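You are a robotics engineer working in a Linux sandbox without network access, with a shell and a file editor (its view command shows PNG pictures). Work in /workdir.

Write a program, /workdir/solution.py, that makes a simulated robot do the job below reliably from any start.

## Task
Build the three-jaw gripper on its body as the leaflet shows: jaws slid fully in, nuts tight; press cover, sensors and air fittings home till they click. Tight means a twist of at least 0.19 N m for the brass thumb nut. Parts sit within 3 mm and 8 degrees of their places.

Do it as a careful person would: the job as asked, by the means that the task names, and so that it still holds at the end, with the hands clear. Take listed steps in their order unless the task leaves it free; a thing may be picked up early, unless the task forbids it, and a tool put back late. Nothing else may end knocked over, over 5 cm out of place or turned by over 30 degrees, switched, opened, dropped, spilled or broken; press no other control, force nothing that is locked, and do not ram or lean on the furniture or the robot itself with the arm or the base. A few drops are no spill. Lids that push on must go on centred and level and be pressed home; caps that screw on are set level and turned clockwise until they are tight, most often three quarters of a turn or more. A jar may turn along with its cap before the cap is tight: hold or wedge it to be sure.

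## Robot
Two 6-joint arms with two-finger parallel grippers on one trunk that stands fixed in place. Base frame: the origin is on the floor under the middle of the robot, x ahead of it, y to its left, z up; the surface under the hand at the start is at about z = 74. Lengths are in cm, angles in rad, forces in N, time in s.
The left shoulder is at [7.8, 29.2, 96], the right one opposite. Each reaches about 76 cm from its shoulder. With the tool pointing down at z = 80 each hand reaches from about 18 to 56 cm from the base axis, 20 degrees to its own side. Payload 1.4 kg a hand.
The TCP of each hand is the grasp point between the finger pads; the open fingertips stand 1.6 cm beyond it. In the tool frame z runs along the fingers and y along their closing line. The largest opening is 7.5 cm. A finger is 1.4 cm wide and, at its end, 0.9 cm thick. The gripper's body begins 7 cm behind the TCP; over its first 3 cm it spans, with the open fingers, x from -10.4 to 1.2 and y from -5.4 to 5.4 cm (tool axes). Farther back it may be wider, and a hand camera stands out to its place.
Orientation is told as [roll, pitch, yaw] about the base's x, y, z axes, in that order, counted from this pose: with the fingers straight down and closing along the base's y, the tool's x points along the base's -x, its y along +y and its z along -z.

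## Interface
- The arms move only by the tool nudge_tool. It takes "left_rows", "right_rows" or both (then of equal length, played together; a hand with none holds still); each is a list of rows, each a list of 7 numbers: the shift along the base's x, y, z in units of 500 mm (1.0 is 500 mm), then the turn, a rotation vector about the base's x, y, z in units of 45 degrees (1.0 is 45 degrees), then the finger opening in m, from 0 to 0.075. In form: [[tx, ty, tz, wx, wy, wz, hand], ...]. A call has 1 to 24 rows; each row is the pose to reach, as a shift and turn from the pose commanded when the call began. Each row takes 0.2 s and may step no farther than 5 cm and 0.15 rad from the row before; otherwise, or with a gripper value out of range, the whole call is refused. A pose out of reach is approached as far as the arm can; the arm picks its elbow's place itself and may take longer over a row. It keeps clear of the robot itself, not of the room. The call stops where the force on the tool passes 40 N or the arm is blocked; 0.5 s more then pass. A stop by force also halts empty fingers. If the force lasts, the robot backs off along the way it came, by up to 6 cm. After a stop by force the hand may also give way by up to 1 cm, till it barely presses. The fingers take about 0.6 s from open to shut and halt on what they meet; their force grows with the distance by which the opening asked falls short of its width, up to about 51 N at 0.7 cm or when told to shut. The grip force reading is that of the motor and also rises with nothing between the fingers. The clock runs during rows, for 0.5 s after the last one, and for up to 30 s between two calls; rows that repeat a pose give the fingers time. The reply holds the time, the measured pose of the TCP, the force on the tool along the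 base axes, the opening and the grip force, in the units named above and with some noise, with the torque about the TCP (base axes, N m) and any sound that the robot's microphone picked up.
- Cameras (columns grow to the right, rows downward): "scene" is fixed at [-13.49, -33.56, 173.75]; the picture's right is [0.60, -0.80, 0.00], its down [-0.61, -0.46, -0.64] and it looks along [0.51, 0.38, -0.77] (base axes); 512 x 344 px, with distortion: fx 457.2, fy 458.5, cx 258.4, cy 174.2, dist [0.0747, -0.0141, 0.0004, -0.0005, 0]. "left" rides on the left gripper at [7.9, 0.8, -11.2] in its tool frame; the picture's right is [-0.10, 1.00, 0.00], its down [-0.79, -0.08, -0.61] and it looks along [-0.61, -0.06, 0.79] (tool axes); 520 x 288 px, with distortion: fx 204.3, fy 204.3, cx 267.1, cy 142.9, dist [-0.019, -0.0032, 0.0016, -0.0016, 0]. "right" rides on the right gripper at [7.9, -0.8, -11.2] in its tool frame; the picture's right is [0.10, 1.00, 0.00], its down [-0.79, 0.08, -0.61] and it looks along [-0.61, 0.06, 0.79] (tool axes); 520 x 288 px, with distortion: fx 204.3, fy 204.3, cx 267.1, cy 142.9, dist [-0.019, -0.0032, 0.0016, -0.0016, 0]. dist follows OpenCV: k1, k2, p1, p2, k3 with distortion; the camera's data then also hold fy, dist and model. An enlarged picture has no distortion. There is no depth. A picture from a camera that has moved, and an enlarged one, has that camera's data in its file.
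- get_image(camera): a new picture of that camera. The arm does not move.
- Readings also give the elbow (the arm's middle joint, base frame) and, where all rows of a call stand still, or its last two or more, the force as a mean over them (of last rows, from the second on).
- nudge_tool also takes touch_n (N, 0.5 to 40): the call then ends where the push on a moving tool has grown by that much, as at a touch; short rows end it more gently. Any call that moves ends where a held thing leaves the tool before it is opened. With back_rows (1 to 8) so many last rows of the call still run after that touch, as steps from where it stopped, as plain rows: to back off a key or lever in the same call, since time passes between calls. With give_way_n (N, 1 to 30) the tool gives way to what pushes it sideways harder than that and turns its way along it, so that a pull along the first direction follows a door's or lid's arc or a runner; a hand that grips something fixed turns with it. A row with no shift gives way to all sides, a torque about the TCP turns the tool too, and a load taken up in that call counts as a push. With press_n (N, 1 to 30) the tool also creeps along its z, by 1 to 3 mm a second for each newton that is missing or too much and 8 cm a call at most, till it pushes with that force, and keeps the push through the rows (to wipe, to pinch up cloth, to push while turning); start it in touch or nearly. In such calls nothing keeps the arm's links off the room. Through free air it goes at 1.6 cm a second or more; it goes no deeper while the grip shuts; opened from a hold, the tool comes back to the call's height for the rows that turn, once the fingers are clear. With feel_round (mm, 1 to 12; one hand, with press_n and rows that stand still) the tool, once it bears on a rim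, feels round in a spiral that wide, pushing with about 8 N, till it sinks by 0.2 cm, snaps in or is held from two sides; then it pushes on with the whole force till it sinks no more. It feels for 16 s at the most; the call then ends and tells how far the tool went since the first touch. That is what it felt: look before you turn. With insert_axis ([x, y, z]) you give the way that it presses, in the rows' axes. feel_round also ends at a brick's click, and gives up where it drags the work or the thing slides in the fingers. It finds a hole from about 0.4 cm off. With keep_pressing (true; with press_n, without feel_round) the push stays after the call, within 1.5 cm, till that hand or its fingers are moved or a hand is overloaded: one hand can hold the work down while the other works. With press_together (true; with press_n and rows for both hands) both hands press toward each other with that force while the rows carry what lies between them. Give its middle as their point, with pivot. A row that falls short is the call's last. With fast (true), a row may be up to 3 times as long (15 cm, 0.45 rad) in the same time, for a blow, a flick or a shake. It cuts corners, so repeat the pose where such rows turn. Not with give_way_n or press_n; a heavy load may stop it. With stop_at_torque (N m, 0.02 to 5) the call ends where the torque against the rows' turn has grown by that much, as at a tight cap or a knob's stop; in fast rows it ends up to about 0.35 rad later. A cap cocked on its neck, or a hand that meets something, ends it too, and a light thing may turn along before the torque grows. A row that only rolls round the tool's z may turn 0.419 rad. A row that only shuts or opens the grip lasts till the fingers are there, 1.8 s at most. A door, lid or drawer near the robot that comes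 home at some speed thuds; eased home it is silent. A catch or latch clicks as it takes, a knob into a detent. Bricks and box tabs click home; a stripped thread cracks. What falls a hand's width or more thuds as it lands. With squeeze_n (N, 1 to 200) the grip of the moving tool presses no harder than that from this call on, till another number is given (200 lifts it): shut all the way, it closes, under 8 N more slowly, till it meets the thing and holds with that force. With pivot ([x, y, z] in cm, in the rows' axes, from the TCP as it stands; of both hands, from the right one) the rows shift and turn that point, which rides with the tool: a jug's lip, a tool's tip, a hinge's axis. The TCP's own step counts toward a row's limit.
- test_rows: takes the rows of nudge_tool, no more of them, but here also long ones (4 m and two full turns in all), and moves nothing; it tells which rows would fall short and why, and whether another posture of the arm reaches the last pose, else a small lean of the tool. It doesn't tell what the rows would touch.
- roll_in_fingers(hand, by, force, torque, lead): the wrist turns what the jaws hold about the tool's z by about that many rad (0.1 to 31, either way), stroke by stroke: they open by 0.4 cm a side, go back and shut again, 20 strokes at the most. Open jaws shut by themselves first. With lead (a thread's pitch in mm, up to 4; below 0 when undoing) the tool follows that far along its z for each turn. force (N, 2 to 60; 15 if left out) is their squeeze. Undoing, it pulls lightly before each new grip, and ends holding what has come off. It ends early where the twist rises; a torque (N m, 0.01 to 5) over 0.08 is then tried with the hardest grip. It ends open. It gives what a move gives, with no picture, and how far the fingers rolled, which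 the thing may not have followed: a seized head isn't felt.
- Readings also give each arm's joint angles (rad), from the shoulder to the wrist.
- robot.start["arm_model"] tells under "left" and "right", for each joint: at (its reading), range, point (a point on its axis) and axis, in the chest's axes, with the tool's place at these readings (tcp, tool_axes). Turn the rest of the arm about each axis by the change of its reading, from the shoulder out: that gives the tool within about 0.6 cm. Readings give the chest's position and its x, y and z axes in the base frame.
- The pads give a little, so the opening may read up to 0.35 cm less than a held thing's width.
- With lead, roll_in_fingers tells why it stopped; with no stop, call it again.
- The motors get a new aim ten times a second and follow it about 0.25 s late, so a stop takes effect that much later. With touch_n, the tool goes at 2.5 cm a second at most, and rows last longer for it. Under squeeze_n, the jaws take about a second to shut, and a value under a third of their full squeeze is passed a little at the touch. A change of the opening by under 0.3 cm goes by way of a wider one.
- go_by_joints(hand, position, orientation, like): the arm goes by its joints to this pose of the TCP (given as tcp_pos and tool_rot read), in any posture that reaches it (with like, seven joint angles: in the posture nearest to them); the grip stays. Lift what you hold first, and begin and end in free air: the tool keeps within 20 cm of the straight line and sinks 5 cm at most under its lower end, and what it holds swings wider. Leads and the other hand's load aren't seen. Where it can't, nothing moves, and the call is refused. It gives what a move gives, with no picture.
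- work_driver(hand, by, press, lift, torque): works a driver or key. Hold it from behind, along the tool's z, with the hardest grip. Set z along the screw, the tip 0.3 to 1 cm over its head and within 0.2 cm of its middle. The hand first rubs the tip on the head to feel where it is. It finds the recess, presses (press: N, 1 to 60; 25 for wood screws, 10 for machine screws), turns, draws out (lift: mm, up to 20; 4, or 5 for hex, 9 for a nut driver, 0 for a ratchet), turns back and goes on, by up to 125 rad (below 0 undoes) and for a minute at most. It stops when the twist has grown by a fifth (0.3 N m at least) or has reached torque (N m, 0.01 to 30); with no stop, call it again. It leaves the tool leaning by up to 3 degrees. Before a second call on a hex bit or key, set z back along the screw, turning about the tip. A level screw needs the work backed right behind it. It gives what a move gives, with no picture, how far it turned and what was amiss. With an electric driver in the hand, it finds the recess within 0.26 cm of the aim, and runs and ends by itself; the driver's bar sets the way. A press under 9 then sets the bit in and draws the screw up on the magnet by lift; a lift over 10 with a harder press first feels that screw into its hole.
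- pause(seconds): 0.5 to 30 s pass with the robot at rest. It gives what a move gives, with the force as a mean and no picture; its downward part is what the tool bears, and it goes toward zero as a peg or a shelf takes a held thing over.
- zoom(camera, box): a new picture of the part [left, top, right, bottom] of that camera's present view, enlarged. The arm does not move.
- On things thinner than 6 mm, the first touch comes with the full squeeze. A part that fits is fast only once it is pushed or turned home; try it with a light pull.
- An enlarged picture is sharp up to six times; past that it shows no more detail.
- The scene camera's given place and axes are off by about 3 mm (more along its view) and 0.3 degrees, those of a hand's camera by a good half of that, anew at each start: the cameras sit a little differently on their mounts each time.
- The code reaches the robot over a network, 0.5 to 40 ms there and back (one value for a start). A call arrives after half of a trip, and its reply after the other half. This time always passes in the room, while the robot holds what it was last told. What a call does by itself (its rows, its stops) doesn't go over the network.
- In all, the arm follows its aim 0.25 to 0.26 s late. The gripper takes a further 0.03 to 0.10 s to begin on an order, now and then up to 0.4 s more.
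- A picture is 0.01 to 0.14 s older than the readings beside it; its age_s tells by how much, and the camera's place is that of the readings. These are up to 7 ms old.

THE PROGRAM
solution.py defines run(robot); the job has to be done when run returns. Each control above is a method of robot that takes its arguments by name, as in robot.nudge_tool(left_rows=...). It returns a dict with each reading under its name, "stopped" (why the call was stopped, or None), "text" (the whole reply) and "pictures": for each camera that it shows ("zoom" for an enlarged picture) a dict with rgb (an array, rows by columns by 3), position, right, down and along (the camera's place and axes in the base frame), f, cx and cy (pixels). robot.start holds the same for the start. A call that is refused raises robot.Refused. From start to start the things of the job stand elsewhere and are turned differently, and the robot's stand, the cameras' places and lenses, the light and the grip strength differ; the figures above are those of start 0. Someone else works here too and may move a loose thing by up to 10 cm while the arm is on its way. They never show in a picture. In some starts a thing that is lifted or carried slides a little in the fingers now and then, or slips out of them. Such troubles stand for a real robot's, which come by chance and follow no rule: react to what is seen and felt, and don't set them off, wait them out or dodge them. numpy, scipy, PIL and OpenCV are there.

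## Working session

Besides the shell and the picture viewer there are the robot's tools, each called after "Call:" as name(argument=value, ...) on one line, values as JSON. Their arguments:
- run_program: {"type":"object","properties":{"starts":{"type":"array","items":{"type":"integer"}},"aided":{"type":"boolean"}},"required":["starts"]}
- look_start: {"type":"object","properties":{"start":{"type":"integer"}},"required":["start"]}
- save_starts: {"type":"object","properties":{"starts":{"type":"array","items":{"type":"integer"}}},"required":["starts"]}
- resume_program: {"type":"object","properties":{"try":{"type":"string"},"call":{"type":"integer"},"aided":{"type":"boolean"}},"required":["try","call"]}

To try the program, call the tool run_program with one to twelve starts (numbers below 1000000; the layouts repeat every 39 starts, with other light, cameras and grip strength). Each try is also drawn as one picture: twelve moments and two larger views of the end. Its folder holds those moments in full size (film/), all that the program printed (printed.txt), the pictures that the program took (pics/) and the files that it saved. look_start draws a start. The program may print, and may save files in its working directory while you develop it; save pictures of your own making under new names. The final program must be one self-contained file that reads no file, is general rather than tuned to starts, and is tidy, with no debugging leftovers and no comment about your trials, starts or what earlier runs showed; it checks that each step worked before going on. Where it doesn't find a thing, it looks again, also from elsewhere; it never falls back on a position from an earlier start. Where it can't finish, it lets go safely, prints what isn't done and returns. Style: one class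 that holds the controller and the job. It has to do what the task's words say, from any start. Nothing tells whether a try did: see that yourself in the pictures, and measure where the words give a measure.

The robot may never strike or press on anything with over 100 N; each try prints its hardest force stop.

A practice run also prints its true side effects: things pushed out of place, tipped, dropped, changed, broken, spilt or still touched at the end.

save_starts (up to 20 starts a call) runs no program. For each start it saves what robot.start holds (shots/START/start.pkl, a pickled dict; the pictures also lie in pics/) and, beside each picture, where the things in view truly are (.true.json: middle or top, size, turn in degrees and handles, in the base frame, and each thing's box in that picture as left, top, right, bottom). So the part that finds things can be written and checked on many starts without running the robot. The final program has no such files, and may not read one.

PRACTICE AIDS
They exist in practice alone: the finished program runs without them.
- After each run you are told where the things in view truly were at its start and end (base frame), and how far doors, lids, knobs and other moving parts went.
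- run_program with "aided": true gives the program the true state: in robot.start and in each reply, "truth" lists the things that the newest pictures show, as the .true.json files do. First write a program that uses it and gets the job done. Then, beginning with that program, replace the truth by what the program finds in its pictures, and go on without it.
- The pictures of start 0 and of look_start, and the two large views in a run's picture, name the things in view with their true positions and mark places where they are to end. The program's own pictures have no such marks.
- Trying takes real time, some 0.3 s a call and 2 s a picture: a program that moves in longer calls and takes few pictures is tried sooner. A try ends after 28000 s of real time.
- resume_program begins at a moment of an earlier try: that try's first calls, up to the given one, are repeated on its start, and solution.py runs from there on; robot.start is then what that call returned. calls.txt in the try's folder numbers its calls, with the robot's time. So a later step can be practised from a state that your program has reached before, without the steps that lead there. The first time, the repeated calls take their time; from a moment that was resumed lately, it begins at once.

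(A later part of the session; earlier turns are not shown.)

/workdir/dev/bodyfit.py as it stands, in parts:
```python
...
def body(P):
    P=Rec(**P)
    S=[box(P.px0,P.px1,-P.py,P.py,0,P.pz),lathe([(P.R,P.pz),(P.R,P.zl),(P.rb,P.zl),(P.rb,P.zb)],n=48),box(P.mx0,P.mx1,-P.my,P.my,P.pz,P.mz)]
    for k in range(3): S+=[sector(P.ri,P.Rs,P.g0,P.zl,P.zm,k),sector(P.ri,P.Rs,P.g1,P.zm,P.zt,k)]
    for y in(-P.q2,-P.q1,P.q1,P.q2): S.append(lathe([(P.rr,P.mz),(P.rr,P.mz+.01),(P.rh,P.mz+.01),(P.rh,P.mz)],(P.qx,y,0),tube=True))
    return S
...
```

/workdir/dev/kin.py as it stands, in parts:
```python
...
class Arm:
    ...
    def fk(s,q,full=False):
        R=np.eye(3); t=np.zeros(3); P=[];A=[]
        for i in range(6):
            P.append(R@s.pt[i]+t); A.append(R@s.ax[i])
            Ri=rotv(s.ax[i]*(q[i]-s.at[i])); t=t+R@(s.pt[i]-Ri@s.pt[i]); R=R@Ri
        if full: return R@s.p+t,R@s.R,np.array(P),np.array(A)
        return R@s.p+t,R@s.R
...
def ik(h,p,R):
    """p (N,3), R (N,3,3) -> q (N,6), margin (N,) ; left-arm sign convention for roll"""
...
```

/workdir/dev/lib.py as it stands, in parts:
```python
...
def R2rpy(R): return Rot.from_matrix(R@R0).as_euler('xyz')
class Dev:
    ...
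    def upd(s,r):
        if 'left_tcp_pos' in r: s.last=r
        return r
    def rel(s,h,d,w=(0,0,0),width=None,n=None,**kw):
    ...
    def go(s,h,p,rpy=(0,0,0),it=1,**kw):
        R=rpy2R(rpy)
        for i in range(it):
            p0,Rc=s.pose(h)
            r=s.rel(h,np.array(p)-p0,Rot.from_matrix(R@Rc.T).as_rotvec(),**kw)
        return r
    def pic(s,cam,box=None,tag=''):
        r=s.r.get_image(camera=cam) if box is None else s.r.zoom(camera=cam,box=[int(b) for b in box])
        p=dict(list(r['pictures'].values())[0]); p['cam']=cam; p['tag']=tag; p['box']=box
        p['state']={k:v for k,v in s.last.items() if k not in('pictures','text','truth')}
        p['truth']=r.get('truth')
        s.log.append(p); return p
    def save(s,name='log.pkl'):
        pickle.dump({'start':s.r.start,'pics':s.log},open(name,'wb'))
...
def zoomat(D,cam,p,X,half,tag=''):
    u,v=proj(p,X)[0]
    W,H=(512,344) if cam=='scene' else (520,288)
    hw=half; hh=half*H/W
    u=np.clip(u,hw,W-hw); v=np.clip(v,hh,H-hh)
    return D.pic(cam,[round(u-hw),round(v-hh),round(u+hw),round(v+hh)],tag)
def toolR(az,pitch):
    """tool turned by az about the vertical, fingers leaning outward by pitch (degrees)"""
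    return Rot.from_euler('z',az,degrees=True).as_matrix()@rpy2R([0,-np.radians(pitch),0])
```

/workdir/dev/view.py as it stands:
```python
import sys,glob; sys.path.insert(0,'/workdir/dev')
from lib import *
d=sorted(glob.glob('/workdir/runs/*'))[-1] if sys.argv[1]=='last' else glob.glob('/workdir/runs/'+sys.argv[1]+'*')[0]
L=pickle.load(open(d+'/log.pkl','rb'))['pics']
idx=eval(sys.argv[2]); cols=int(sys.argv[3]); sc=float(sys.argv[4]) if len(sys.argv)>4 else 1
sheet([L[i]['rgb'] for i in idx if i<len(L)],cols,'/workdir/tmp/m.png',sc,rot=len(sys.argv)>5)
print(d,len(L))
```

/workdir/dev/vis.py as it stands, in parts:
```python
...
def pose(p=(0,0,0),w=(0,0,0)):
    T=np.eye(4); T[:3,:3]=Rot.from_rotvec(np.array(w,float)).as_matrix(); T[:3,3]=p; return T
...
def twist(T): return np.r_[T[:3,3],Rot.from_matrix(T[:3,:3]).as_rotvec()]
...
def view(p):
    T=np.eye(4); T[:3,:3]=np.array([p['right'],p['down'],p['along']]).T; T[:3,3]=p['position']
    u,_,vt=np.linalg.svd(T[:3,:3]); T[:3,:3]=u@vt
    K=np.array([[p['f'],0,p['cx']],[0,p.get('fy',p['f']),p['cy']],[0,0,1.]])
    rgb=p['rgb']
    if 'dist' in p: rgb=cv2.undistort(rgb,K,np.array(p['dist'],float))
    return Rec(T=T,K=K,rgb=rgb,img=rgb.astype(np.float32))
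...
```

View /workdir/tmp/m.png

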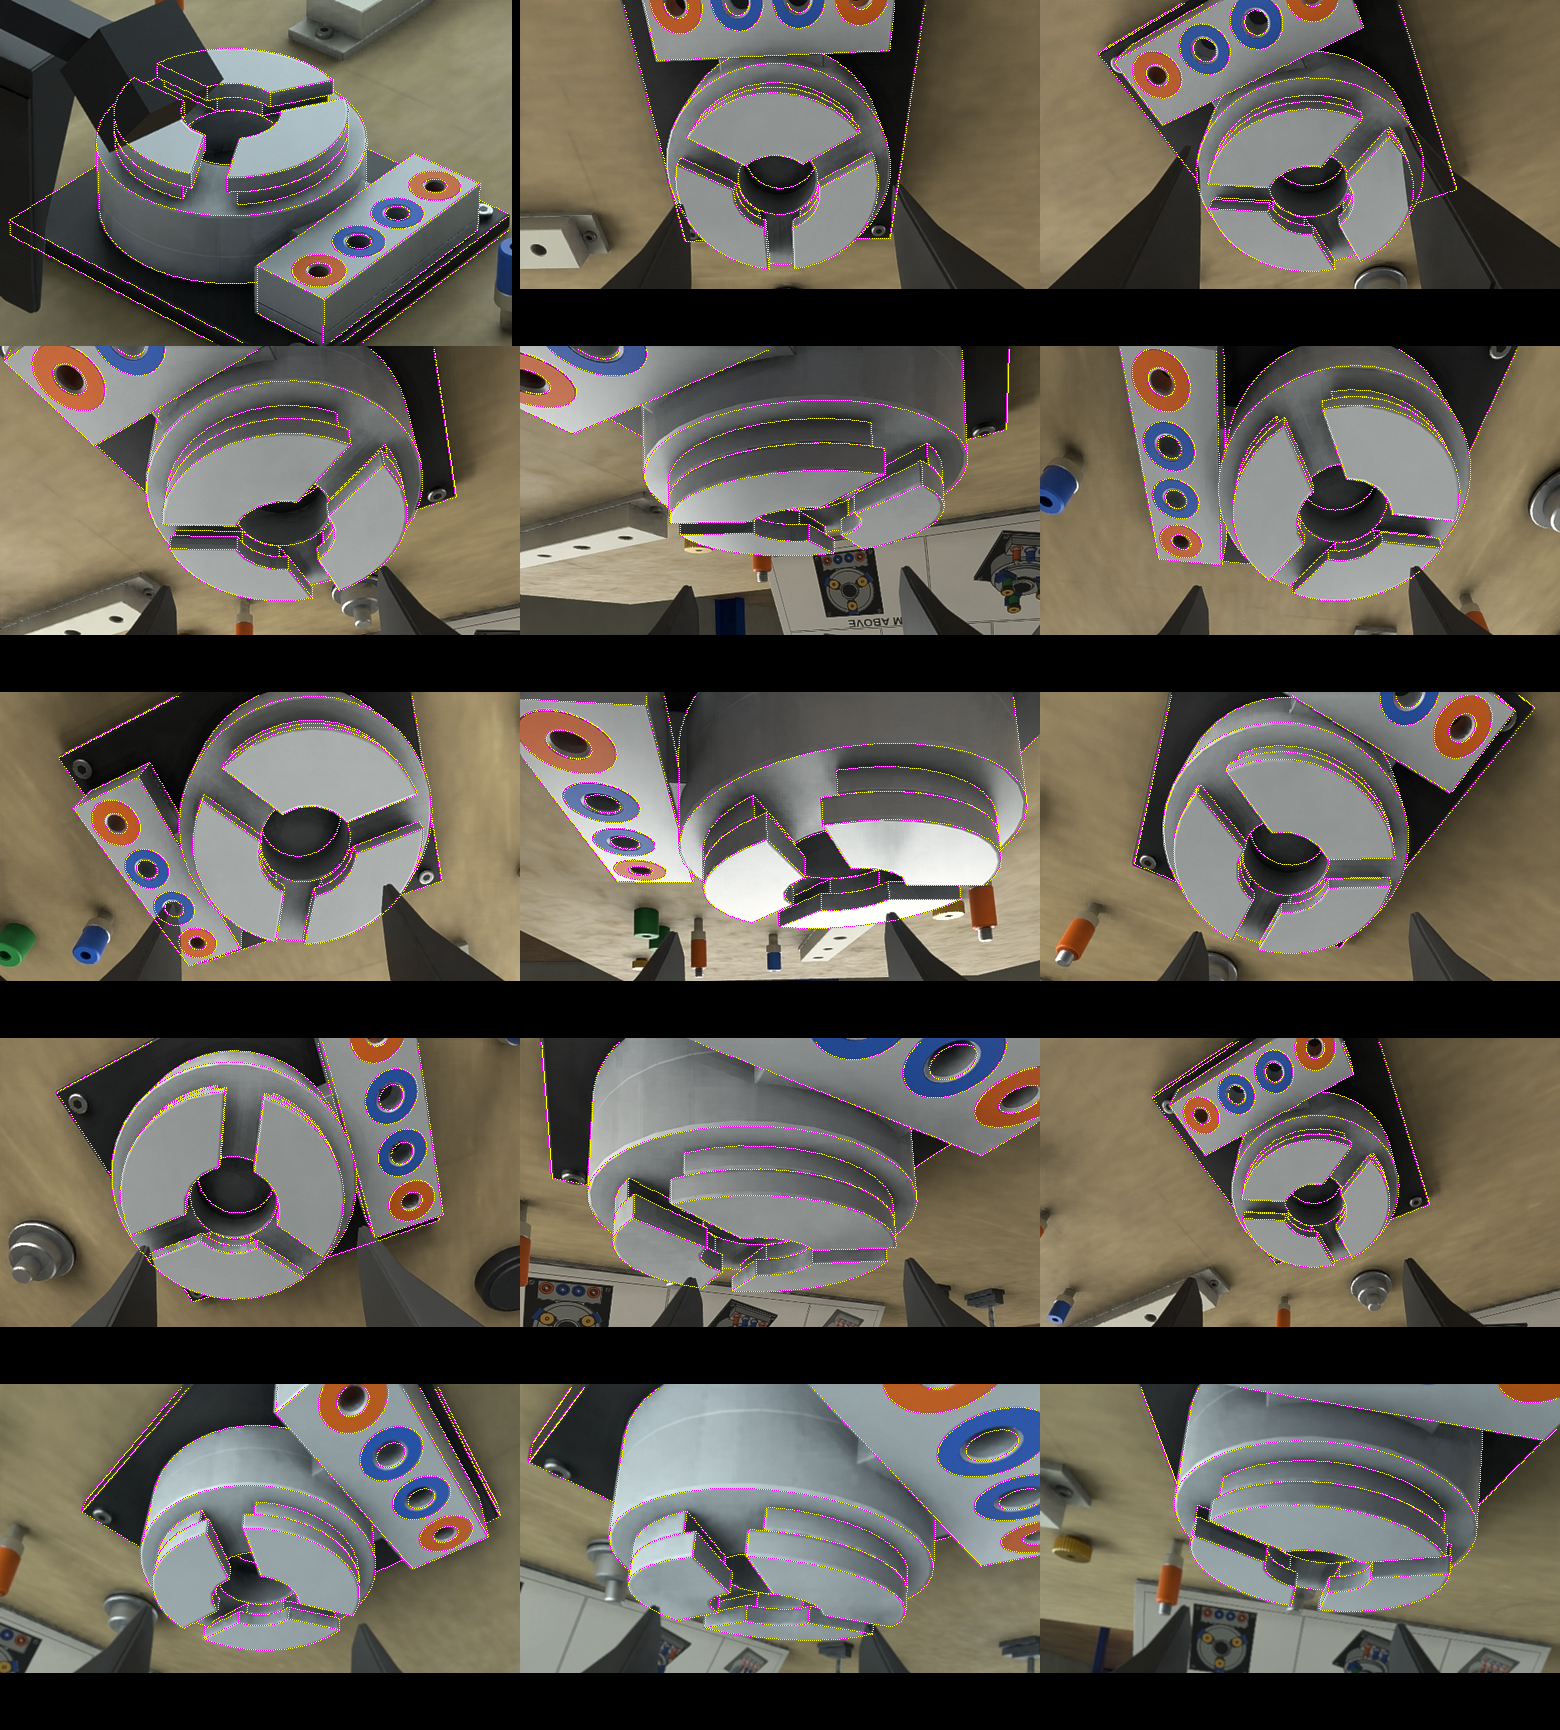

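```bash
cd /workdir; cat > dev/errfit.py <<'EOF'
from bodyfit import *
from kin import Arm
from scipy.optimize import least_squares
D=pickle.load(open('runs/009_start2/log.pkl','rb')); L=D['pics']
P,Ts=pickle.load(open('tmp/body.pkl','rb'))
pics=L[2::2]; Ts=Ts[1:]
arms={h:Arm(D['start'],h) for h in('left','right')}
data=[]
for p,T in zip(pics,Ts):
    h=p['cam']; q=np.array(p['state'][h+'_joint angles'])[[0,1,3,4,5,6]]
    tp,R,Pj,Aj=arms[h].fk(q,True)
    data.append(Rec(h=h,q=q,P=Pj,A=Aj,C=view(p).T,T=T,tp=tp,R=R))
data=[d for d in data if d.h=='left']
def grav(d):
    ms=[(1.2,(d.P[1]+d.P[2])/2,1),(1.0,(d.P[2]+d.P[3])/2,2),(.5,d.P[3]*.5+d.P[4]*.5,3),(.4,d.P[5],4),(.8,d.P[5]+d.R[:,2]*6,5)]
    return np.array([sum(m*9.81*np.cross(c-d.P[j],[0,0,-1])@d.A[j]/100 for m,c,k in ms if k>=j) for j in range(6)])
def run(nx,fn,name):
    def res(x):
        out=[]
        B=pose((x[0],x[1],74),(0,0,x[2]))
        for d in data:
            dq,M,Wd=fn(x[3:],d); C=d.C.copy()
            for j in range(5,-1,-1): C=pose(d.P[j])@pose(w=d.A[j]*dq[j])@pose(-d.P[j])@C
            e=twist(inv(B@pose((0,0,5)))@Wd@C@M@d.T@pose((0,0,5)))
            out.append(e*[1,1,1,10,10,10])
        return np.r_[np.ravel(out),x[3:]*.1,(x[:3]-[48.9,10.1,0])*[.1,.1,2]]
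    r=least_squares(res,np.r_[48.9,10.1,0,np.zeros(nx)])
    e=r.fun[:6*len(data)].reshape(-1,6)
    print(name,r.x,'\n rms',np.sqrt((e**2).mean(0)))
    return e
I=np.eye(4)
run(6,lambda x,d:(x,I,I),'offsets')
print(run(12,lambda x,d:(x[:6],pose(x[6:9],x[9:12]),I),'offsets+mount'))
print(run(17,lambda x,d:(x[:6]+np.r_[0,x[12:17]]*grav(d),pose(x[6:9],x[9:12]),I),'offsets+mount+sag'))
print(run(18,lambda x,d:(x[:6]+x[12:18]*(d.q-[0,.6,1.5,.8,1.57,0]),pose(x[6:9],x[9:12]),I),'offsets+mount+gain'))
for d in data: print(d.q,grav(d))
EOF
python3 dev/errfit.py
```

```text
offsets [49.332  9.771  0.014 -0.011 -0.005  0.017 -0.03  -0.022  0.057] 
 rms [0.181 0.205 0.091 0.081 0.047 0.033]
offsets+mount [49.294  9.91   0.001 -0.015 -0.019  0.03  -0.028 -0.022  0.057  0.087 -0.071  0.413 -0.001 -0.014  0.012] 
 rms [0.05  0.085 0.08  0.043 0.044 0.035]
[[-0.072 -0.126  0.001  0.019  0.054 -0.017]
 [-0.006 -0.106  0.19  -0.025  0.014 -0.041]
 [ 0.115  0.061 -0.022 -0.046 -0.083  0.029]
 [-0.015 -0.03   0.04  -0.032 -0.067  0.045]
 [-0.02  -0.065 -0.058 -0.021  0.039 -0.033]
 [ 0.015 -0.022 -0.008  0.008  0.035 -0.036]
 [ 0.052  0.094 -0.028 -0.057 -0.013  0.043]
 [-0.043 -0.072 -0.073  0.066  0.028  0.002]
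 [ 0.037  0.097 -0.035 -0.043  0.005  0.03 ]
 [-0.015  0.028  0.089 -0.08  -0.016 -0.05 ]
 [-0.045  0.139 -0.113  0.006  0.05   0.028]]
offsets+mount+sag [49.374  9.87   0.001 -0.015 -0.029  0.047 -0.024 -0.022  0.055  0.064 -0.166  0.498 -0.001 -0.013  0.011  0.001 -0.004  0.007  0.001  0.   ] 
 rms [0.057 0.08  0.063 0.039 0.03  0.035]
[[-0.095 -0.122 -0.041  0.015  0.044 -0.017]
 [-0.02  -0.099  0.147 -0.03   0.001 -0.041]
 [ 0.129  0.056  0.035 -0.041 -0.071  0.029]
 [-0.05  -0.013 -0.028 -0.005 -0.006  0.045]
 [-0.012 -0.068 -0.048 -0.025  0.03  -0.032]
 [ 0.033 -0.016 -0.028  0.001  0.023 -0.036]
 [ 0.031  0.061 -0.023 -0.047  0.009  0.045]
 [-0.036 -0.076 -0.067  0.062  0.02   0.002]
 [ 0.052  0.077 -0.049 -0.047 -0.009  0.03 ]
 [-0.002  0.065  0.092 -0.074  0.002 -0.053]
 [-0.027  0.132  0.003 -0.004  0.029  0.028]]
offsets+mount+gain [49.579  9.776  0.001 -0.009 -0.008  0.009 -0.018 -0.022  0.055  0.061 -0.076  0.436 -0.001 -0.013  0.01  -0.013  0.005  0.001 -0.007 -0.002 -0.001] 
 rms [0.049 0.079 0.062 0.038 0.027 0.029]
[[-0.091 -0.128 -0.05   0.011  0.034 -0.025]
 [-0.009 -0.102  0.145 -0.032 -0.002 -0.04 ]
 [ 0.108  0.065  0.027 -0.037 -0.06   0.03 ]
 [-0.038 -0.018 -0.031 -0.     0.007  0.046]
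 [-0.015 -0.06  -0.045 -0.022  0.027 -0.02 ]
 [ 0.025  0.003 -0.023  0.     0.017 -0.009]
 [ 0.026  0.056 -0.029 -0.034  0.022  0.034]
 [-0.046 -0.079 -0.065  0.058  0.019 -0.01 ]
 [ 0.033  0.071 -0.04  -0.052 -0.011  0.005]
 [ 0.     0.073  0.088 -0.074  0.02  -0.04 ]
 [ 0.014  0.115  0.024 -0.006  0.024  0.029]]
[0.405 0.937 0.932 1.255 1.567 0.398] [ 0.    12.452  5.566  0.131  0.003 -0.   ]
[0.447 0.913 1.056 1.194 1.576 0.026] [ 0.    12.195  5.432  0.056 -0.005  0.   ]
[0.447 0.597 1.625 0.483 1.581 0.009] [ 0.    10.703  5.899  0.908 -0.008  0.   ]
[ 0.452  0.429  2.192 -0.354  1.588  0.009] [ 0.     8.859  5.305  1.55  -0.01   0.   ]
[ 0.463  0.787  1.194  1.044  1.41  -0.922] [ 0.    11.739  5.687  0.321  0.141 -0.   ]
[ 0.539  0.846  1.133  1.147  1.573 -1.381] [ 0.    11.892  5.495  0.127 -0.002  0.   ]
[ 0.283  0.628  1.747  0.389  0.892 -0.998] [ 0.    10.355  5.335  0.733  0.517  0.   ]
[0.417 0.799 1.173 1.056 1.716 0.927] [ 0.    11.813  5.689  0.315 -0.128 -0.   ]
[0.358 0.82  1.183 1.134 1.581 1.573] [ 0.    11.698  5.45   0.106 -0.009 -0.   ]
[0.611 0.639 1.726 0.419 2.257 1.023] [ 0.    10.426  5.33   0.7   -0.526  0.   ]
[0.443 0.548 1.274 1.121 1.564 0.01 ] [ 0.    10.373  5.922  0.478  0.006 -0.   ]
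```

```bash
cd /workdir; cat > solution.py <<'EOF'
import sys; sys.path.insert(0,'/workdir/dev')
from lib import *
from kin import *
np.set_printoptions(precision=3,suppress=True,linewidth=170)
def run(robot):
    D=Dev(robot); h='left'
    R=toolR(20,15); P=np.array([53,50,84.])
    D.go(h,P,R2rpy(R))
    def q(): return np.array(D.last[h+'_joint angles'])[[0,1,3,4,5,6]]
    def step(d,w=(0,0,0),**kw):
        p0,Ra=D.pose(h); q0=q(); t0=D.last['t']
        r=D.rel(h,d,w,**kw); p1,Rb=D.pose(h)
        print('cmd',np.array(d),np.array(w),'moved',p1-p0,Rot.from_matrix(Rb@Ra.T).as_rotvec(),'dq',q()-q0,'F',r[h+'_ft_force'],'dt',round(r['t']-t0,1))
        return r
    print(D.pose(h)[0])
    for ax in range(3):
        for sg in (1,-1):
            for i in range(6): step(np.eye(3)[ax]*.1*sg)
    for sg in (1,-1):
        for i in range(4): step((0,0,0),(0,0,.005*sg))
    rng=np.random.default_rng(0)
    for k in range(4):
        T=P+rng.normal(size=3)*1.0
        for i in range(5):
            D.go(h,T,R2rpy(R)); p1,Rb=D.pose(h); print(k,i,p1-T,Rot.from_matrix(Rb@R.T).as_rotvec())
    for w in (.075,.05,.03,.012,0):
        r=D.rel(h,(0,0,0),width=w,n=1); print(w,r[h+'_width'],r[h+'_finger_force'],r['t'],r[h+'_tcp_pos'])
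        D.pic(h,[120,70,410,231],'fingers')
    D.go(h,[53,50,78],R2rpy(R))
    r=step((0,0,-4),n=8,touch_n=3); print(r['text'])
    for i in range(5): step((0,0,-.2))
    for i in range(5): step((0,0,.3))
    r=step((0,0,0),n=10,press_n=10); print(r['text'])
    step((0,0,.5)); step((0,0,.5)); step((0,0,5))
    D.go('left',[40,12,90],R2rpy(toolR(-45,0)),width=.05)
    D.go('right',[33,-4,88],R2rpy(toolR(65,50)))
    p=D.pic('right'); zoomat(D,'right',p,np.array([41,11,93.]),110)
    D.go('left',[40,12,90],R2rpy(toolR(25,0)))
    p=D.pic('right'); zoomat(D,'right',p,np.array([41,11,93.]),110)
    D.save()
EOF
```

```text
(no output)
```

Call:
run_program(starts=[2])

```text
start 2: the program ran to its end; ended at 76 s after 98 calls; force stops 0; side effects: none; picture: runs/010_start2/film.png
truly, at the start (base frame, cm): red buffer ring middle [34.1, 47.8, 74.6], turned 9.0 degrees; steel piston middle [62.5, 9.9, 75.7], turned -40.0 degrees; dark steel jaw middle [64.1, 44.7, 76.9], turned -179.0 degrees; blue stepped block middle [45.1, 57.4, 75.1], turned -135.0 degrees; green grip sleeve middle [38.0, -9.9, 75.1], turned 60.0 degrees; dark steel jaw middle [47.4, 41.9, 76.9], turned -153.0 degrees; blue stepped block middle [39.7, 37.4, 75.1], turned -118.0 degrees; green grip sleeve middle [38.1, -15.3, 75.1], turned -133.0 degrees; dark steel jaw middle [65.2, 37.3, 76.9], turned 178.0 degrees; blue stepped block middle [32.6, 31.6, 75.1], turned 90.0 degrees; green grip sleeve middle [29.1, 9.4, 75.1], turned -58.0 degrees; black round cover middle [35.2, 23.5, 74.7], turned 83.0 degrees; brass thumb nut middle [30.9, 15.0, 74.7], turned -55.0 degrees; brass thumb nut middle [63.1, -7.0, 74.7], turned 3.0 degrees; brass thumb nut middle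 [33.0, -31.0, 74.7], turned 136.0 degrees; orange sensor middle [60.5, 1.1, 76.7], turned -155.0 degrees
truly, at the end (base frame, cm): red buffer ring middle [34.1, 47.8, 74.6], turned 9.0 degrees; steel piston middle [62.5, 9.9, 75.7], turned -40.0 degrees; dark steel jaw middle [64.1, 44.7, 76.9], turned -179.0 degrees; blue stepped block middle [45.1, 57.4, 75.1], turned -135.0 degrees; green grip sleeve middle [38.0, -9.9, 75.1], turned 60.0 degrees; dark steel jaw middle [47.4, 41.9, 76.9], turned -153.0 degrees; blue stepped block middle [39.7, 37.4, 75.1], turned -118.0 degrees; green grip sleeve middle [38.1, -15.3, 75.1], turned -133.0 degrees; dark steel jaw middle [65.2, 37.3, 76.9], turned 178.0 degrees; blue stepped block middle [32.6, 31.6, 75.1], turned 90.0 degrees; green grip sleeve middle [29.1, 9.4, 75.1], turned -58.0 degrees; black round cover middle [35.2, 23.5, 74.7], turned 83.0 degrees; brass thumb nut middle [30.9, 15.0, 74.7], turned -55.0 degrees; brass thumb nut middle [63.1, -7.0, 74.7], turned 3.0 degrees; brass thumb nut middle [33.0, -31.0, 74.7], turned 136.0 degrees; orange sensor middle [60.5, 1.1, 76.7], turned -155.0 degrees
.   ] dq [ 0.     0.     0.    -0.004  0.     0.   ] F [-3.5, -2.6, 0.7] dt 0.7
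cmd [ 0.   0.  -0.2] [0 0 0] moved [ 0.12  0.07 -0.01] [ 0.002 -0.005  0.   ] dq [ 0.     0.     0.    -0.005  0.     0.   ] F [-8.6, -3.5, 1.5] dt 0.7
cmd [ 0.   0.  -0.2] [0 0 0] moved [ 0.05  0.02 -0.13] [ 0.001 -0.002 -0.001] dq [ 0.     0.004  0.    -0.005  0.     0.   ] F [-4.9, -0.4, 1.6] dt 0.8
cmd [0.  0.  0.3] [0 0 0] moved [ 0.01 -0.01  0.03] [0. 0. 0.] dq [ 0.    -0.002  0.     0.     0.     0.   ] F [-2.5, -0.1, 0.8] dt 0.7
cmd [0.  0.  0.3] [0 0 0] moved [-0.01  0.02  0.01] [0. 0. 0.] dq [0.    0.    0.    0.001 0.    0.   ] F [-1.6, -0.5, 0.1] dt 0.7
cmd [0.  0.  0.3] [0 0 0] moved [-0.13 -0.09  0.04] [-0.001  0.005  0.001] dq [0.    0.    0.    0.006 0.    0.002] F [-5.0, -1.4, -0.2] dt 0.7
cmd [0.  0.  0.3] [0 0 0] moved [-0.02  0.01  0.11] [-0.003  0.004 -0.   ] dq [ 0.     0.    -0.005  0.01   0.    -0.002] F [-6.7, -2.8, -1.4] dt 0.7
cmd [0.  0.  0.3] [0 0 0] moved [-0.14 -0.08  0.  ] [-0.002  0.006  0.   ] dq [0.    0.    0.    0.005 0.    0.   ] F [-4.2, -0.9, -0.4] dt 0.7
cmd [0 0 0] [0 0 0] moved [ 0.89  0.39 -2.57] [ 0.001 -0.002 -0.   ] dq [ 0.     0.087 -0.066 -0.022  0.     0.   ] F [-15.6, -6.5, 4.0] dt 2.6
t: 65.6
left_tcp_pos: [53.67, 50.19, 75.59]
left_tool_rot: [-0.002, -0.253, 0.351]
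left_ft_force: [-15.6, -6.5, 4.0]
left_mean force: [-12.08, -4.8, 1.71]
left_ft_torque: [0.01, -0.06, -0.07]
left_width: 0.0
left_finger_force: 41.3
left_joint angles: [-0.401, 1.129, 0.0, 0.976, 0.784, 1.557, -0.049]
left_elbow: [29.96, 40.01, 107.01]
right_tcp_pos: [30.19, -38.83, 97.33]
right_tool_rot: [-0.007, 0.014, -0.002]
right_ft_force: [0.3, 0.2, -1.2]
right_mean force: [0.05, -0.01, 0.02]
right_ft_torque: [-0.03, 0.02, -0.02]
right_width: 7.5
right_finger_force: 0.0
right_joint angles: [-0.293, 0.115, 0.0, 1.733, 1.306, 1.581, -0.291]
right_elbow: [10.54, -31.22, 122.13]
left joints allow a turn about the tool's z of: [1.92, -2.094]
chest position: [0.02, -0.01, 96.01]
chest axes: [[1.0, 0.0, 0.0001], [0.0, 1.0, 0.0], [-0.0001, 0.0, 1.0]]
cmd [0.  0.  0.5] [0 0 0] moved [0.01 0.02 0.05] [0. 0. 0.] dq [ 0.     0.    -0.002  0.001  0.     0.   ] F [-9.7, -3.4, 1.6] dt 0.7
cmd [0.  0.  0.5] [0 0 0] moved [0.25 0.05 0.25] [ 0.003 -0.008 -0.   ] dq [ 0.001  0.    -0.007  0.     0.     0.   ] F [-0.3, 0.4, -0.6] dt 0.7
cmd [0 0 5] [0 0 0] moved [-0.38 -0.17  3.47] [-0.009  0.023 -0.   ] dq [ 0.    -0.036 -0.072  0.133  0.     0.002] F [-7.6, -3.5, -1.2] dt 0.9
```

```bash
cd /workdir; cat $(ls -d runs/* | tail -1)/printed.txt | grep -v "^right\|^chest" | head -110; python3 dev/view.py last "range(0,9)" 3 1 r
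```

```text
[53.13 49.69 84.48]
cmd [0.1 0.  0. ] [0 0 0] moved [ 0.03  0.02 -0.01] [-0.004 -0.001  0.001] dq [-0.001  0.002 -0.002  0.    -0.004  0.   ] F [-8.3, -4.2, 0.5] dt 0.8
cmd [0.1 0.  0. ] [0 0 0] moved [ 0.06  0.14 -0.08] [ 0.001 -0.002  0.001] dq [-0.002  0.005 -0.005  0.     0.     0.   ] F [-14.7, -7.5, -1.7] dt 0.7
cmd [0.1 0.  0. ] [0 0 0] moved [0.11 0.03 0.07] [ 0.    -0.001  0.   ] dq [ 0.     0.004 -0.011  0.003  0.     0.   ] F [-8.5, -3.7, -0.6] dt 0.7
cmd [0.1 0.  0. ] [0 0 0] moved [ 0.14  0.08 -0.08] [0. 0. 0.] dq [ 0.     0.008 -0.014  0.006  0.     0.   ] F [-7.5, -3.9, -1.2] dt 0.7
cmd [0.1 0.  0. ] [0 0 0] moved [ 0.11 -0.04  0.04] [0. 0. 0.] dq [ 0.002  0.007 -0.012  0.007  0.     0.002] F [-15.8, -5.9, -1.8] dt 0.9
cmd [0.1 0.  0. ] [0 0 0] moved [0.08 0.07 0.09] [ 0.001 -0.002  0.   ] dq [-0.002  0.004 -0.01   0.003  0.    -0.002] F [-8.3, -3.9, -1.3] dt 0.7
cmd [-0.1 -0.  -0. ] [0 0 0] moved [0.   0.02 0.01] [0. 0. 0.] dq [0. 0. 0. 0. 0. 0.] F [-6.0, -2.5, -0.2] dt 0.8
cmd [-0.1 -0.  -0. ] [0 0 0] moved [ 0.    0.   -0.02] [0. 0. 0.] dq [0. 0. 0. 0. 0. 0.] F [-0.1, 0.5, 2.2] dt 0.7
cmd [-0.1 -0.  -0. ] [0 0 0] moved [-0.18 -0.04 -0.28] [-0.002  0.007  0.002] dq [ 0.    -0.002  0.012 -0.003  0.     0.   ] F [3.7, 0.7, 1.6] dt 0.7
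cmd [-0.1 -0.  -0. ] [0 0 0] moved [-0.24 -0.09 -0.36] [-0.003  0.008  0.   ] dq [ 0.     0.     0.016 -0.007  0.     0.   ] F [7.0, 2.2, 0.0] dt 0.7
cmd [-0.1 -0.  -0. ] [0 0 0] moved [-0.29 -0.05 -0.45] [-0.003  0.009 -0.   ] dq [-0.002 -0.002  0.019 -0.007  0.     0.   ] F [11.8, 4.9, 1.4] dt 0.7
cmd [-0.1 -0.  -0. ] [0 0 0] moved [-0.01  0.   -0.03] [0. 0. 0.] dq [0. 0. 0. 0. 0. 0.] F [6.9, 1.9, -0.2] dt 0.8
cmd [0.  0.1 0. ] [0 0 0] moved [-0.02  0.05  0.  ] [ 0.    -0.     0.001] dq [-0.002  0.002  0.     0.     0.     0.   ] F [1.4, 0.3, -0.4] dt 0.7
cmd [0.  0.1 0. ] [0 0 0] moved [-0.05  0.09  0.  ] [-0.     0.     0.002] dq [-0.001  0.     0.     0.     0.     0.   ] F [1.6, -0.2, -0.9] dt 0.7
cmd [0.  0.1 0. ] [0 0 0] moved [-0.03  0.15  0.06] [-0.001 -0.003  0.002] dq [-0.002 -0.002 -0.002  0.     0.     0.   ] F [6.2, 1.1, -1.5] dt 0.8
cmd [0.  0.1 0. ] [0 0 0] moved [-0.02  0.02 -0.02] [0.001 0.001 0.002] dq [-0.002  0.     0.     0.     0.     0.   ] F [-0.6, -1.1, -1.0] dt 0.7
cmd [0.  0.1 0. ] [0 0 0] moved [0.01 0.14 0.05] [ 0.001 -0.002  0.002] dq [-0.002  0.002 -0.003  0.    -0.002  0.   ] F [-2.6, -1.9, -1.6] dt 0.7
cmd [0.  0.1 0. ] [0 0 0] moved [-0.01  0.04  0.01] [0. 0. 0.] dq [-0.001  0.     0.     0.     0.    -0.002] F [-9.5, -5.3, -2.2] dt 0.8
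cmd [-0.  -0.1 -0. ] [0 0 0] moved [ 0.02 -0.01  0.02] [ 0.001 -0.002  0.   ] dq [0. 0. 0. 0. 0. 0.] F [-5.5, -2.5, -1.8] dt 0.7
cmd [-0.  -0.1 -0. ] [0 0 0] moved [ 0.02 -0.02  0.02] [0. 0. 0.] dq [0.    0.    0.    0.    0.    0.002] F [-3.0, -1.6, -1.6] dt 0.7
cmd [-0.  -0.1 -0. ] [0 0 0] moved [ 0.01 -0.03 -0.01] [0. 0. 0.] dq [ 0.001 -0.002  0.     0.     0.     0.   ] F [2.0, 1.0, 0.2] dt 0.7
cmd [-0.  -0.1 -0. ] [0 0 0] moved [ 0.   -0.01  0.01] [ 0.    -0.    -0.002] dq [0. 0. 0. 0. 0. 0.] F [2.8, 0.8, -0.2] dt 0.7
cmd [-0.  -0.1 -0. ] [0 0 0] moved [ 0.01 -0.07 -0.03] [-0.001  0.002 -0.   ] dq [0.002 0.002 0.    0.    0.    0.   ] F [-4.0, -0.2, -0.2] dt 0.7
cmd [-0.  -0.1 -0. ] [0 0 0] moved [-0.01 -0.02  0.01] [0. 0. 0.] dq [ 0.    -0.002  0.001 -0.002  0.     0.   ] F [6.4, 1.8, -0.9] dt 0.8
cmd [0.  0.  0.1] [0 0 0] moved [ 0.   -0.02  0.01] [-0.001 -0.    -0.002] dq [0.    0.    0.    0.002 0.    0.   ] F [6.2, 2.2, -0.4] dt 0.7
cmd [0.  0.  0.1] [0 0 0] moved [ 0.01 -0.01  0.01] [0. 0. 0.] dq [0.002 0.    0.    0.    0.    0.   ] F [5.3, 2.3, -0.5] dt 0.7
cmd [0.  0.  0.1] [0 0 0] moved [-0.01  0.    0.  ] [0. 0. 0.] dq [0. 0. 0. 0. 0. 0.] F [4.4, 1.3, -1.3] dt 0.7
cmd [0.  0.  0.1] [0 0 0] moved [-0.02 -0.03 -0.01] [-0.     0.001 -0.   ] dq [0.    0.    0.    0.001 0.    0.   ] F [3.3, 2.5, -1.1] dt 0.7
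cmd [0.  0.  0.1] [0 0 0] moved [-0.14 -0.06  0.  ] [-0.001  0.006  0.   ] dq [0.    0.    0.    0.006 0.    0.   ] F [-1.1, 0.2, -0.7] dt 0.7
cmd [0.  0.  0.1] [0 0 0] moved [-0.04  0.09  0.02] [-0.001 -0.     0.002] dq [-0.004  0.     0.     0.001  0.     0.   ] F [6.4, 2.6, -1.6] dt 0.8
cmd [-0.  -0.  -0.1] [0 0 0] moved [ 0.02 -0.02  0.  ] [0. 0. 0.] dq [ 0.002 -0.001  0.    -0.001  0.     0.   ] F [8.3, 2.7, -1.4] dt 0.7
cmd [-0.  -0.  -0.1] [0 0 0] moved [ 0.   -0.01 -0.01] [0. 0. 0.] dq [0.    0.001 0.    0.001 0.    0.   ] F [3.8, 1.3, -1.6] dt 0.7
cmd [-0.  -0.  -0.1] [0 0 0] moved [0. 0. 0.] [0. 0. 0.] dq [ 0.    -0.001  0.    -0.001  0.     0.   ] F [5.1, 2.6, -0.9] dt 0.7
cmd [-0.  -0.  -0.1] [0 0 0] moved [ 0.03 -0.05 -0.01] [0. 0. 0.] dq [0. 0. 0. 0. 0. 0.] F [5.1, 2.2, -0.7] dt 0.7
cmd [-0.  -0.  -0.1] [0 0 0] moved [ 0.02 -0.03 -0.01] [ 0.001  0.    -0.002] dq [0.002 0.001 0.    0.    0.    0.   ] F [4.8, 2.7, 0.5] dt 0.7
cmd [-0.  -0.  -0.1] [0 0 0] moved [ 0.03  0.06 -0.04] [ 0.    -0.004 -0.   ] dq [-0.002 -0.001  0.004 -0.006  0.     0.   ] F [6.7, 2.7, 0.3] dt 0.8
cmd [0 0 0] [0.    0.    0.005] moved [0. 0. 0.] [-0.    -0.     0.002] dq [0. 0. 0. 0. 0. 0.] F [6.2, 3.1, 0.1] dt 0.7
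cmd [0 0 0] [0.    0.    0.005] moved [-0.01 -0.04 -0.03] [-0.002  0.002  0.005] dq [ 0.002  0.001 -0.002  0.002  0.     0.005] F [-8.6, -4.5, -1.6] dt 0.7
cmd [0 0 0] [0.    0.    0.005] moved [ 0.01  0.06 -0.16] [ 0.002 -0.005  0.005] dq [-0.002 -0.005  0.018 -0.017  0.002  0.004] F [1.1, 1.0, 0.4] dt 0.7
cmd [0 0 0] [0.    0.    0.005] moved [ 0.01 -0.09 -0.04] [-0.003  0.001  0.002] dq [ 0.002  0.002 -0.002  0.001 -0.002  0.005] F [-8.6, -3.8, -2.2] dt 0.7
cmd [0 0 0] [ 0.     0.    -0.005] moved [ 0.01 -0.01  0.03] [ 0.001 -0.002  0.   ] dq [ 0.    -0.002  0.     0.     0.002  0.   ] F [-1.7, -1.6, -1.7] dt 0.7
cmd [0 0 0] [ 0.     0.    -0.005] moved [ 0.01 -0.02  0.07] [-0.001  0.002 -0.   ] dq [ 0.     0.002 -0.004  0.006 -0.002 -0.002] F [-11.7, -4.7, -2.0] dt 0.8
cmd [0 0 0] [ 0.     0.    -0.005] moved [0.08 0.03 0.29] [ 0.003 -0.003 -0.004] dq [ 0.    -0.002 -0.008  0.005  0.002 -0.002] F [3.3, 2.2, -0.6] dt 0.7
cmd [0 0 0] [ 0.     0.    -0.005] moved [-0.01  0.   -0.02] [0. 0. 0.] dq [0. 0. 0. 0. 0. 0.] F [-1.7, -0.1, -2.1] dt 0.7
0 0 [-0.356  0.022 -0.91 ] [-0.005  0.015  0.002]
0 1 [0.154 0.182 0.52 ] [ 0.001 -0.007  0.001]
0 2 [0.184 0.082 0.48 ] [ 0.005 -0.008 -0.002]
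0 3 [ 0.014 -0.078 -0.02 ] [ 0.001 -0.002 -0.003]
0 4 [ 0.014 -0.078 -0.03 ] [ 0.    -0.    -0.003]
1 0 [-0.145  0.046 -0.212] [-0.003  0.008 -0.002]
1 1 [-0.035  0.076 -0.182] [-0.003  0.003 -0.004]
1 2 [-0.045 -0.014 -0.102] [-0.003  0.003 -0.004]
1 3 [-0.065 -0.084 -0.042] [-0.001 -0.003  0.003]
1 4 [ 0.035 -0.094  0.318] [ 0.001 -0.003  0.002]
2 0 [ 0.646 -0.257  1.274] [ 0.015 -0.031  0.001]
2 1 [0.026 0.173 0.084] [ 0.003 -0.001  0.004]
2 2 [-0.204 -0.097 -0.446] [-0.002  0.011 -0.004]
2 3 [-0.124  0.073 -0.196] [-0.005  0.008 -0.001]
2 4 [ 0.016  0.013 -0.316] [ 0.001  0.004 -0.002]
3 0 [-0.125  0.263 -0.511] [-0.006  0.009 -0.001]
3 1 [-0.195 -0.087 -0.061] [-0.001  0.002 -0.002]
3 2 [-0.115 -0.057 -0.021] [-0.001  0.002 -0.002]
3 3 [0.215 0.073 0.469] [ 0.004 -0.011 -0.002]
3 4 [0.145 0.013 0.299] [ 0.001 -0.008  0.   ]
0.075 7.49 0.1 50.1 [51.83, 49.37, 84.35]
0.05 4.99 0.1 51.0 [51.84, 49.36, 84.35]
0.03 3.0 0.0 52.0 [51.83, 49.37, 84.35]
0.012 1.2 0.0 52.9 [51.83, 49.37, 84.35]
0 0.0 41.3 53.8 [51.83, 49.37, 84.35]
STOP stopped in row 2 (left hand): the force on the tool changed by as much as was asked; the commanded pose now lies on the row's line, as far along as the tool got
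cmd [ 0  0 -4] [0 0 0] moved [ 0.16  0.03 -0.13] [ 0.    -0.001  0.   ] dq [ 0.     0.007 -0.009  0.     0.     0.   ] F [-7.7, -2.6, -0.5] dt 1.0
t: 55.9
left_tcp_pos: [52.82, 49.83, 78.14]
left_tool_rot: [-0.002, -0.256, 0.353]
left_ft_force: [-7.7, -2.6, -0.5]
left_ft_torque: [-0.03, -0.05, 0.02]
left_width: 0.0
left_finger_force: 41.5
left_joint angles: [-0.401, 1.04, 0.0, 1.047, 0.799, 1.557, -0.049]
left_elbow: [28.72, 39.75, 109.32]
left joints allow a turn about the tool's z of: [2.094, -2.094]
stopped in row 2 (left hand): the force on the tool changed by as much as was asked; the commanded pose now lies on the row's line, as far along as the tool got
cmd [ 0.   0.  -0.2] [0 0 0] moved [0.01 0.01 0.  ] [ 0.     0.    -0.002] dq [ 0.     0.     0.    -0.001  0.     0.   ] F [-4.5, -2.0, -0.6] dt 0.7
cmd [ 0.   0.  -0.2] [0 0 0] moved [ 0.   -0.01 -0.01] [0. 0. 0.] dq [0. 0. 0. 0. 0. 0.] F [-4.7, -0.8, 0.0] dt 0.7
cmd [ 0.   0.  -0.2] [0 0 0] moved [ 0.07  0.03 -0.02] [ 0.001 -0.004 -0.   ] dq [ 0.     0.     0.    -0.004  0.     0.   ] F [-3.5, -2.6, 0.7] dt 0.7
cmd [ 0.   0.  -0.2] [0 0 0] moved [ 0.12  0.07 -0.01] [ 0.002 -0.005  0.   ] dq [ 0.     0.     0.    -0.005  0.     0.   ] F [-8.6, -3.5, 1.5] dt 0.7
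cmd [ 0.   0.  -0.2] [0 0 0] moved [ 0.05  0.02 -0.13] [ 0.001 -0.002 -0.001] dq [ 0.     0.004  0.    -0.005  0.     0.   ] F [-4.9, -0.4, 1.6] dt 0.8
cmd [0.  0.  0.3] [0 0 0] moved [ 0.01 -0.01  0.03] [0. 0. 0.] dq [ 0.    -0.002  0.     0.     0.     0.   ] F [-2.5, -0.1, 0.8] dt 0.7
cmd [0.  0.  0.3] [0 0 0] moved [-0.01  0.02  0.01] [0. 0. 0.] dq [0.    0.    0.    0.001 0.    0.   ] F [-1.6, -0.5, 0.1] dt 0.7
cmd [0.  0.  0.3] [0 0 0] moved [-0.13 -0.09  0.04] [-0.001  0.005  0.001] dq [0.    0.    0.    0.006 0.    0.002] F [-5.0, -1.4, -0.2] dt 0.7
cmd [0.  0.  0.3] [0 0 0] moved [-0.02  0.01  0.11] [-0.003  0.004 -0.   ] dq [ 0.     0.    -0.005  0.01   0.    -0.002] F [-6.7, -2.8, -1.4] dt 0.7
cmd [0.  0.  0.3] [0 0 0] moved [-0.14 -0.08  0.  ] [-0.002  0.006  0.   ] dq [0.    0.    0.    0.005 0.    0.   ] F [-4.2, -0.9, -0.4] dt 0.7
cmd [0 0 0] [0 0 0] moved [ 0.89  0.39 -2.57] [ 0.001 -0.002 -0.   ] dq [ 0.     0.087 -0.066 -0.022  0.     0.   ] F [-15.6, -6.5, 4.0] dt 2.6
t: 65.6
left_tcp_pos: [53.67, 50.19, 75.59]
left_tool_rot: [-0.002, -0.253, 0.351]
left_ft_force: [-15.6, -6.5, 4.0]
left_mean force: [-12.08, -4.8, 1.71]
left_ft_torque: [0.01, -0.06, -0.07]
left_width: 0.0
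left_finger_force: 41.3
left_joint angles: [-0.401, 1.129, 0.0, 0.976, 0.784, 1.557, -0.049]
left_elbow: [29.96, 40.01, 107.01]
left joints allow a turn about the tool's z of: [1.92, -2.094]
cmd [0.  0.  0.5] [0 0 0] moved [0.01 0.02 0.05] [0. 0. 0.] dq [ 0.     0.    -0.002  0.001  0.     0.   ] F [-9.7, -3.4, 1.6] dt 0.7
cmd [0.  0.  0.5] [0 0 0] moved [0.25 0.05 0.25] [ 0.003 -0.008 -0.   ] dq [ 0.001  0.    -0.007  0.     0.     0.   ] F [-0.3, 0.4, -0.6] dt 0.7
cmd [0 0 5] [0 0 0] moved [-0.38 -0.17  3.47] [-0.009  0.023 -0.   ] dq [ 0.    -0.036 -0.072  0.133  0.     0.002] F [-7.6, -3.5, -1.2] dt 0.9
/workdir/runs/010_start2 9
```

View /workdir/tmp/m.png

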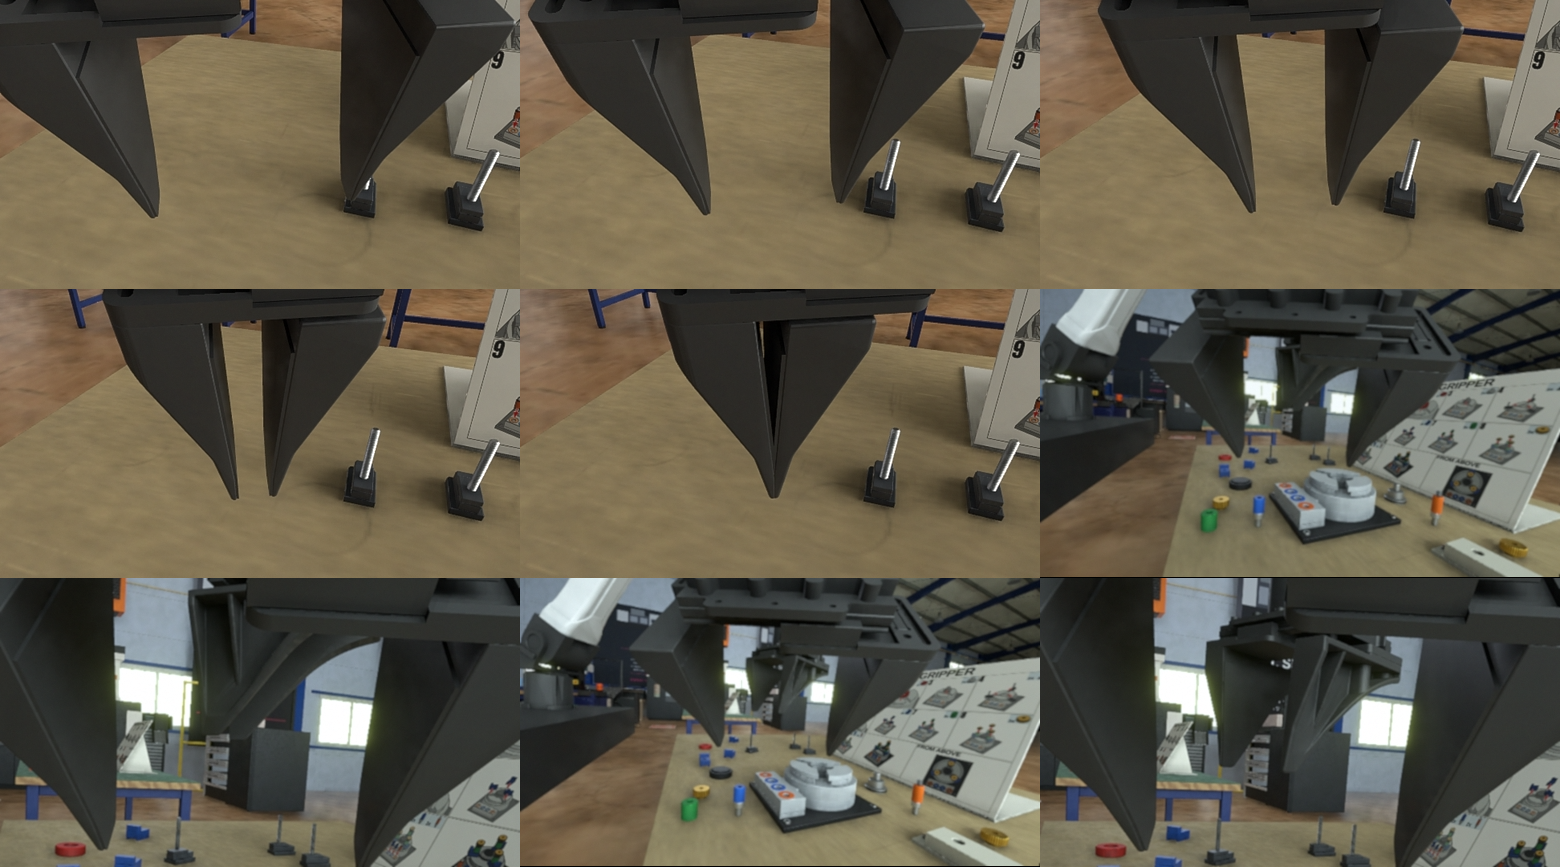

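```bash
cd /workdir; cat > dev/jc.py <<'EOF'
from lib import *
from kin import *
from vis import pose,inv,twist,apply
np.set_printoptions(precision=4,suppress=True,linewidth=190)
class JC:
    def __init__(s,D,h):
        s.D=D; s.h=h; s.arm=Arm(D.r.start,h); s.cp,s.cR=D.pose(h); s.rec=[]
        s.qc=s.q()
    def q(s):
        L=s.D.last; h=s.h; q0=np.array(L[h+'_joint angles'])[[0,1,3,4,5,6]]; q=q0.copy()
        p,R=s.D.pose(h); el=np.array(L[h+'_elbow'])
        tp,tR,P,A=s.arm.fk(q,True)
        J=np.cross(A,tp-P).T; Je=np.cross(A,P[2]-P).T*[1,1,0,0,0,0]
        M=np.vstack([J/.012,A.T/.0006,np.eye(6)/.0006]); r=np.r_[(p-tp)/.012,Rot.from_matrix(R@tR.T).as_rotvec()/.0006,np.zeros(6)]
        return q+np.linalg.lstsq(M,r,rcond=None)[0]
    def play(s,qs,**kw):
        rows=[]
        for q in qs:
            p,R=s.arm.fk(q); rows.append(list((p-s.cp)/50)+list(Rot.from_matrix(R@s.cR.T).as_rotvec()/(np.pi/4))+[s.D.w[s.h]])
        r=s.D.upd(s.D.r.nudge_tool(**{s.h+'_rows':rows},**kw))
        if r['stopped']: print('STOP',r['stopped'])
        s.cp,s.cR=p,R; s.qc=np.array(qs[-1]); s.rec.append((np.array(qs),s.q(),r[s.h+'_ft_force'],r['t']))
        return r
    def goto(s,q):
        p,R=s.arm.fk(q); n=int(max(np.linalg.norm(p-s.cp)/3.5,np.abs(q-s.qc).max()/.1,Rot.from_matrix(R@s.cR.T).magnitude()/.11))+1
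        s.play([s.qc+(q-s.qc)*(i+1)/n for i in range(n)])
EOF
cat > solution.py <<'EOF'
import sys; sys.path.insert(0,'/workdir/dev')
from jc import *
def run(robot):
    t0=time.time()
    D=Dev(robot); h='left'; J=JC(D,h)
    q0=ik(h,np.array([50,45,90.]),toolR(20,15))[0][0]
    J.goto(q0); print('q0',q0)
    print('ramp')
    for sg,n in ((1,16),(-1,24),(1,16)):
        for i in range(n):
            J.play([J.qc+sg*.004]); print(sg,J.qc[0]-q0[0],J.q()-q0,J.q()-J.qc)
    rng=np.random.default_rng(0)
    print('steps')
    for i in range(14):
        a=J.q(); J.goto(q0+rng.normal(size=6)*.05); print(J.q()-a,J.q()-J.qc)
    print('degauss')
    A=np.array([.012,.03,.035,.02,.02,.02])
    for i in range(8):
        q=q0+rng.normal(size=6)*.02; J.goto(q)
        J.play([q+A*(1-k//2/11.)*(-1)**(k//2) for k in range(24)]); print(J.q()-J.qc)
    print('real',time.time()-t0,D.last['t'])
    pickle.dump(J.rec,open('rec.pkl','wb'))
EOF
```

```text
(no output)
```

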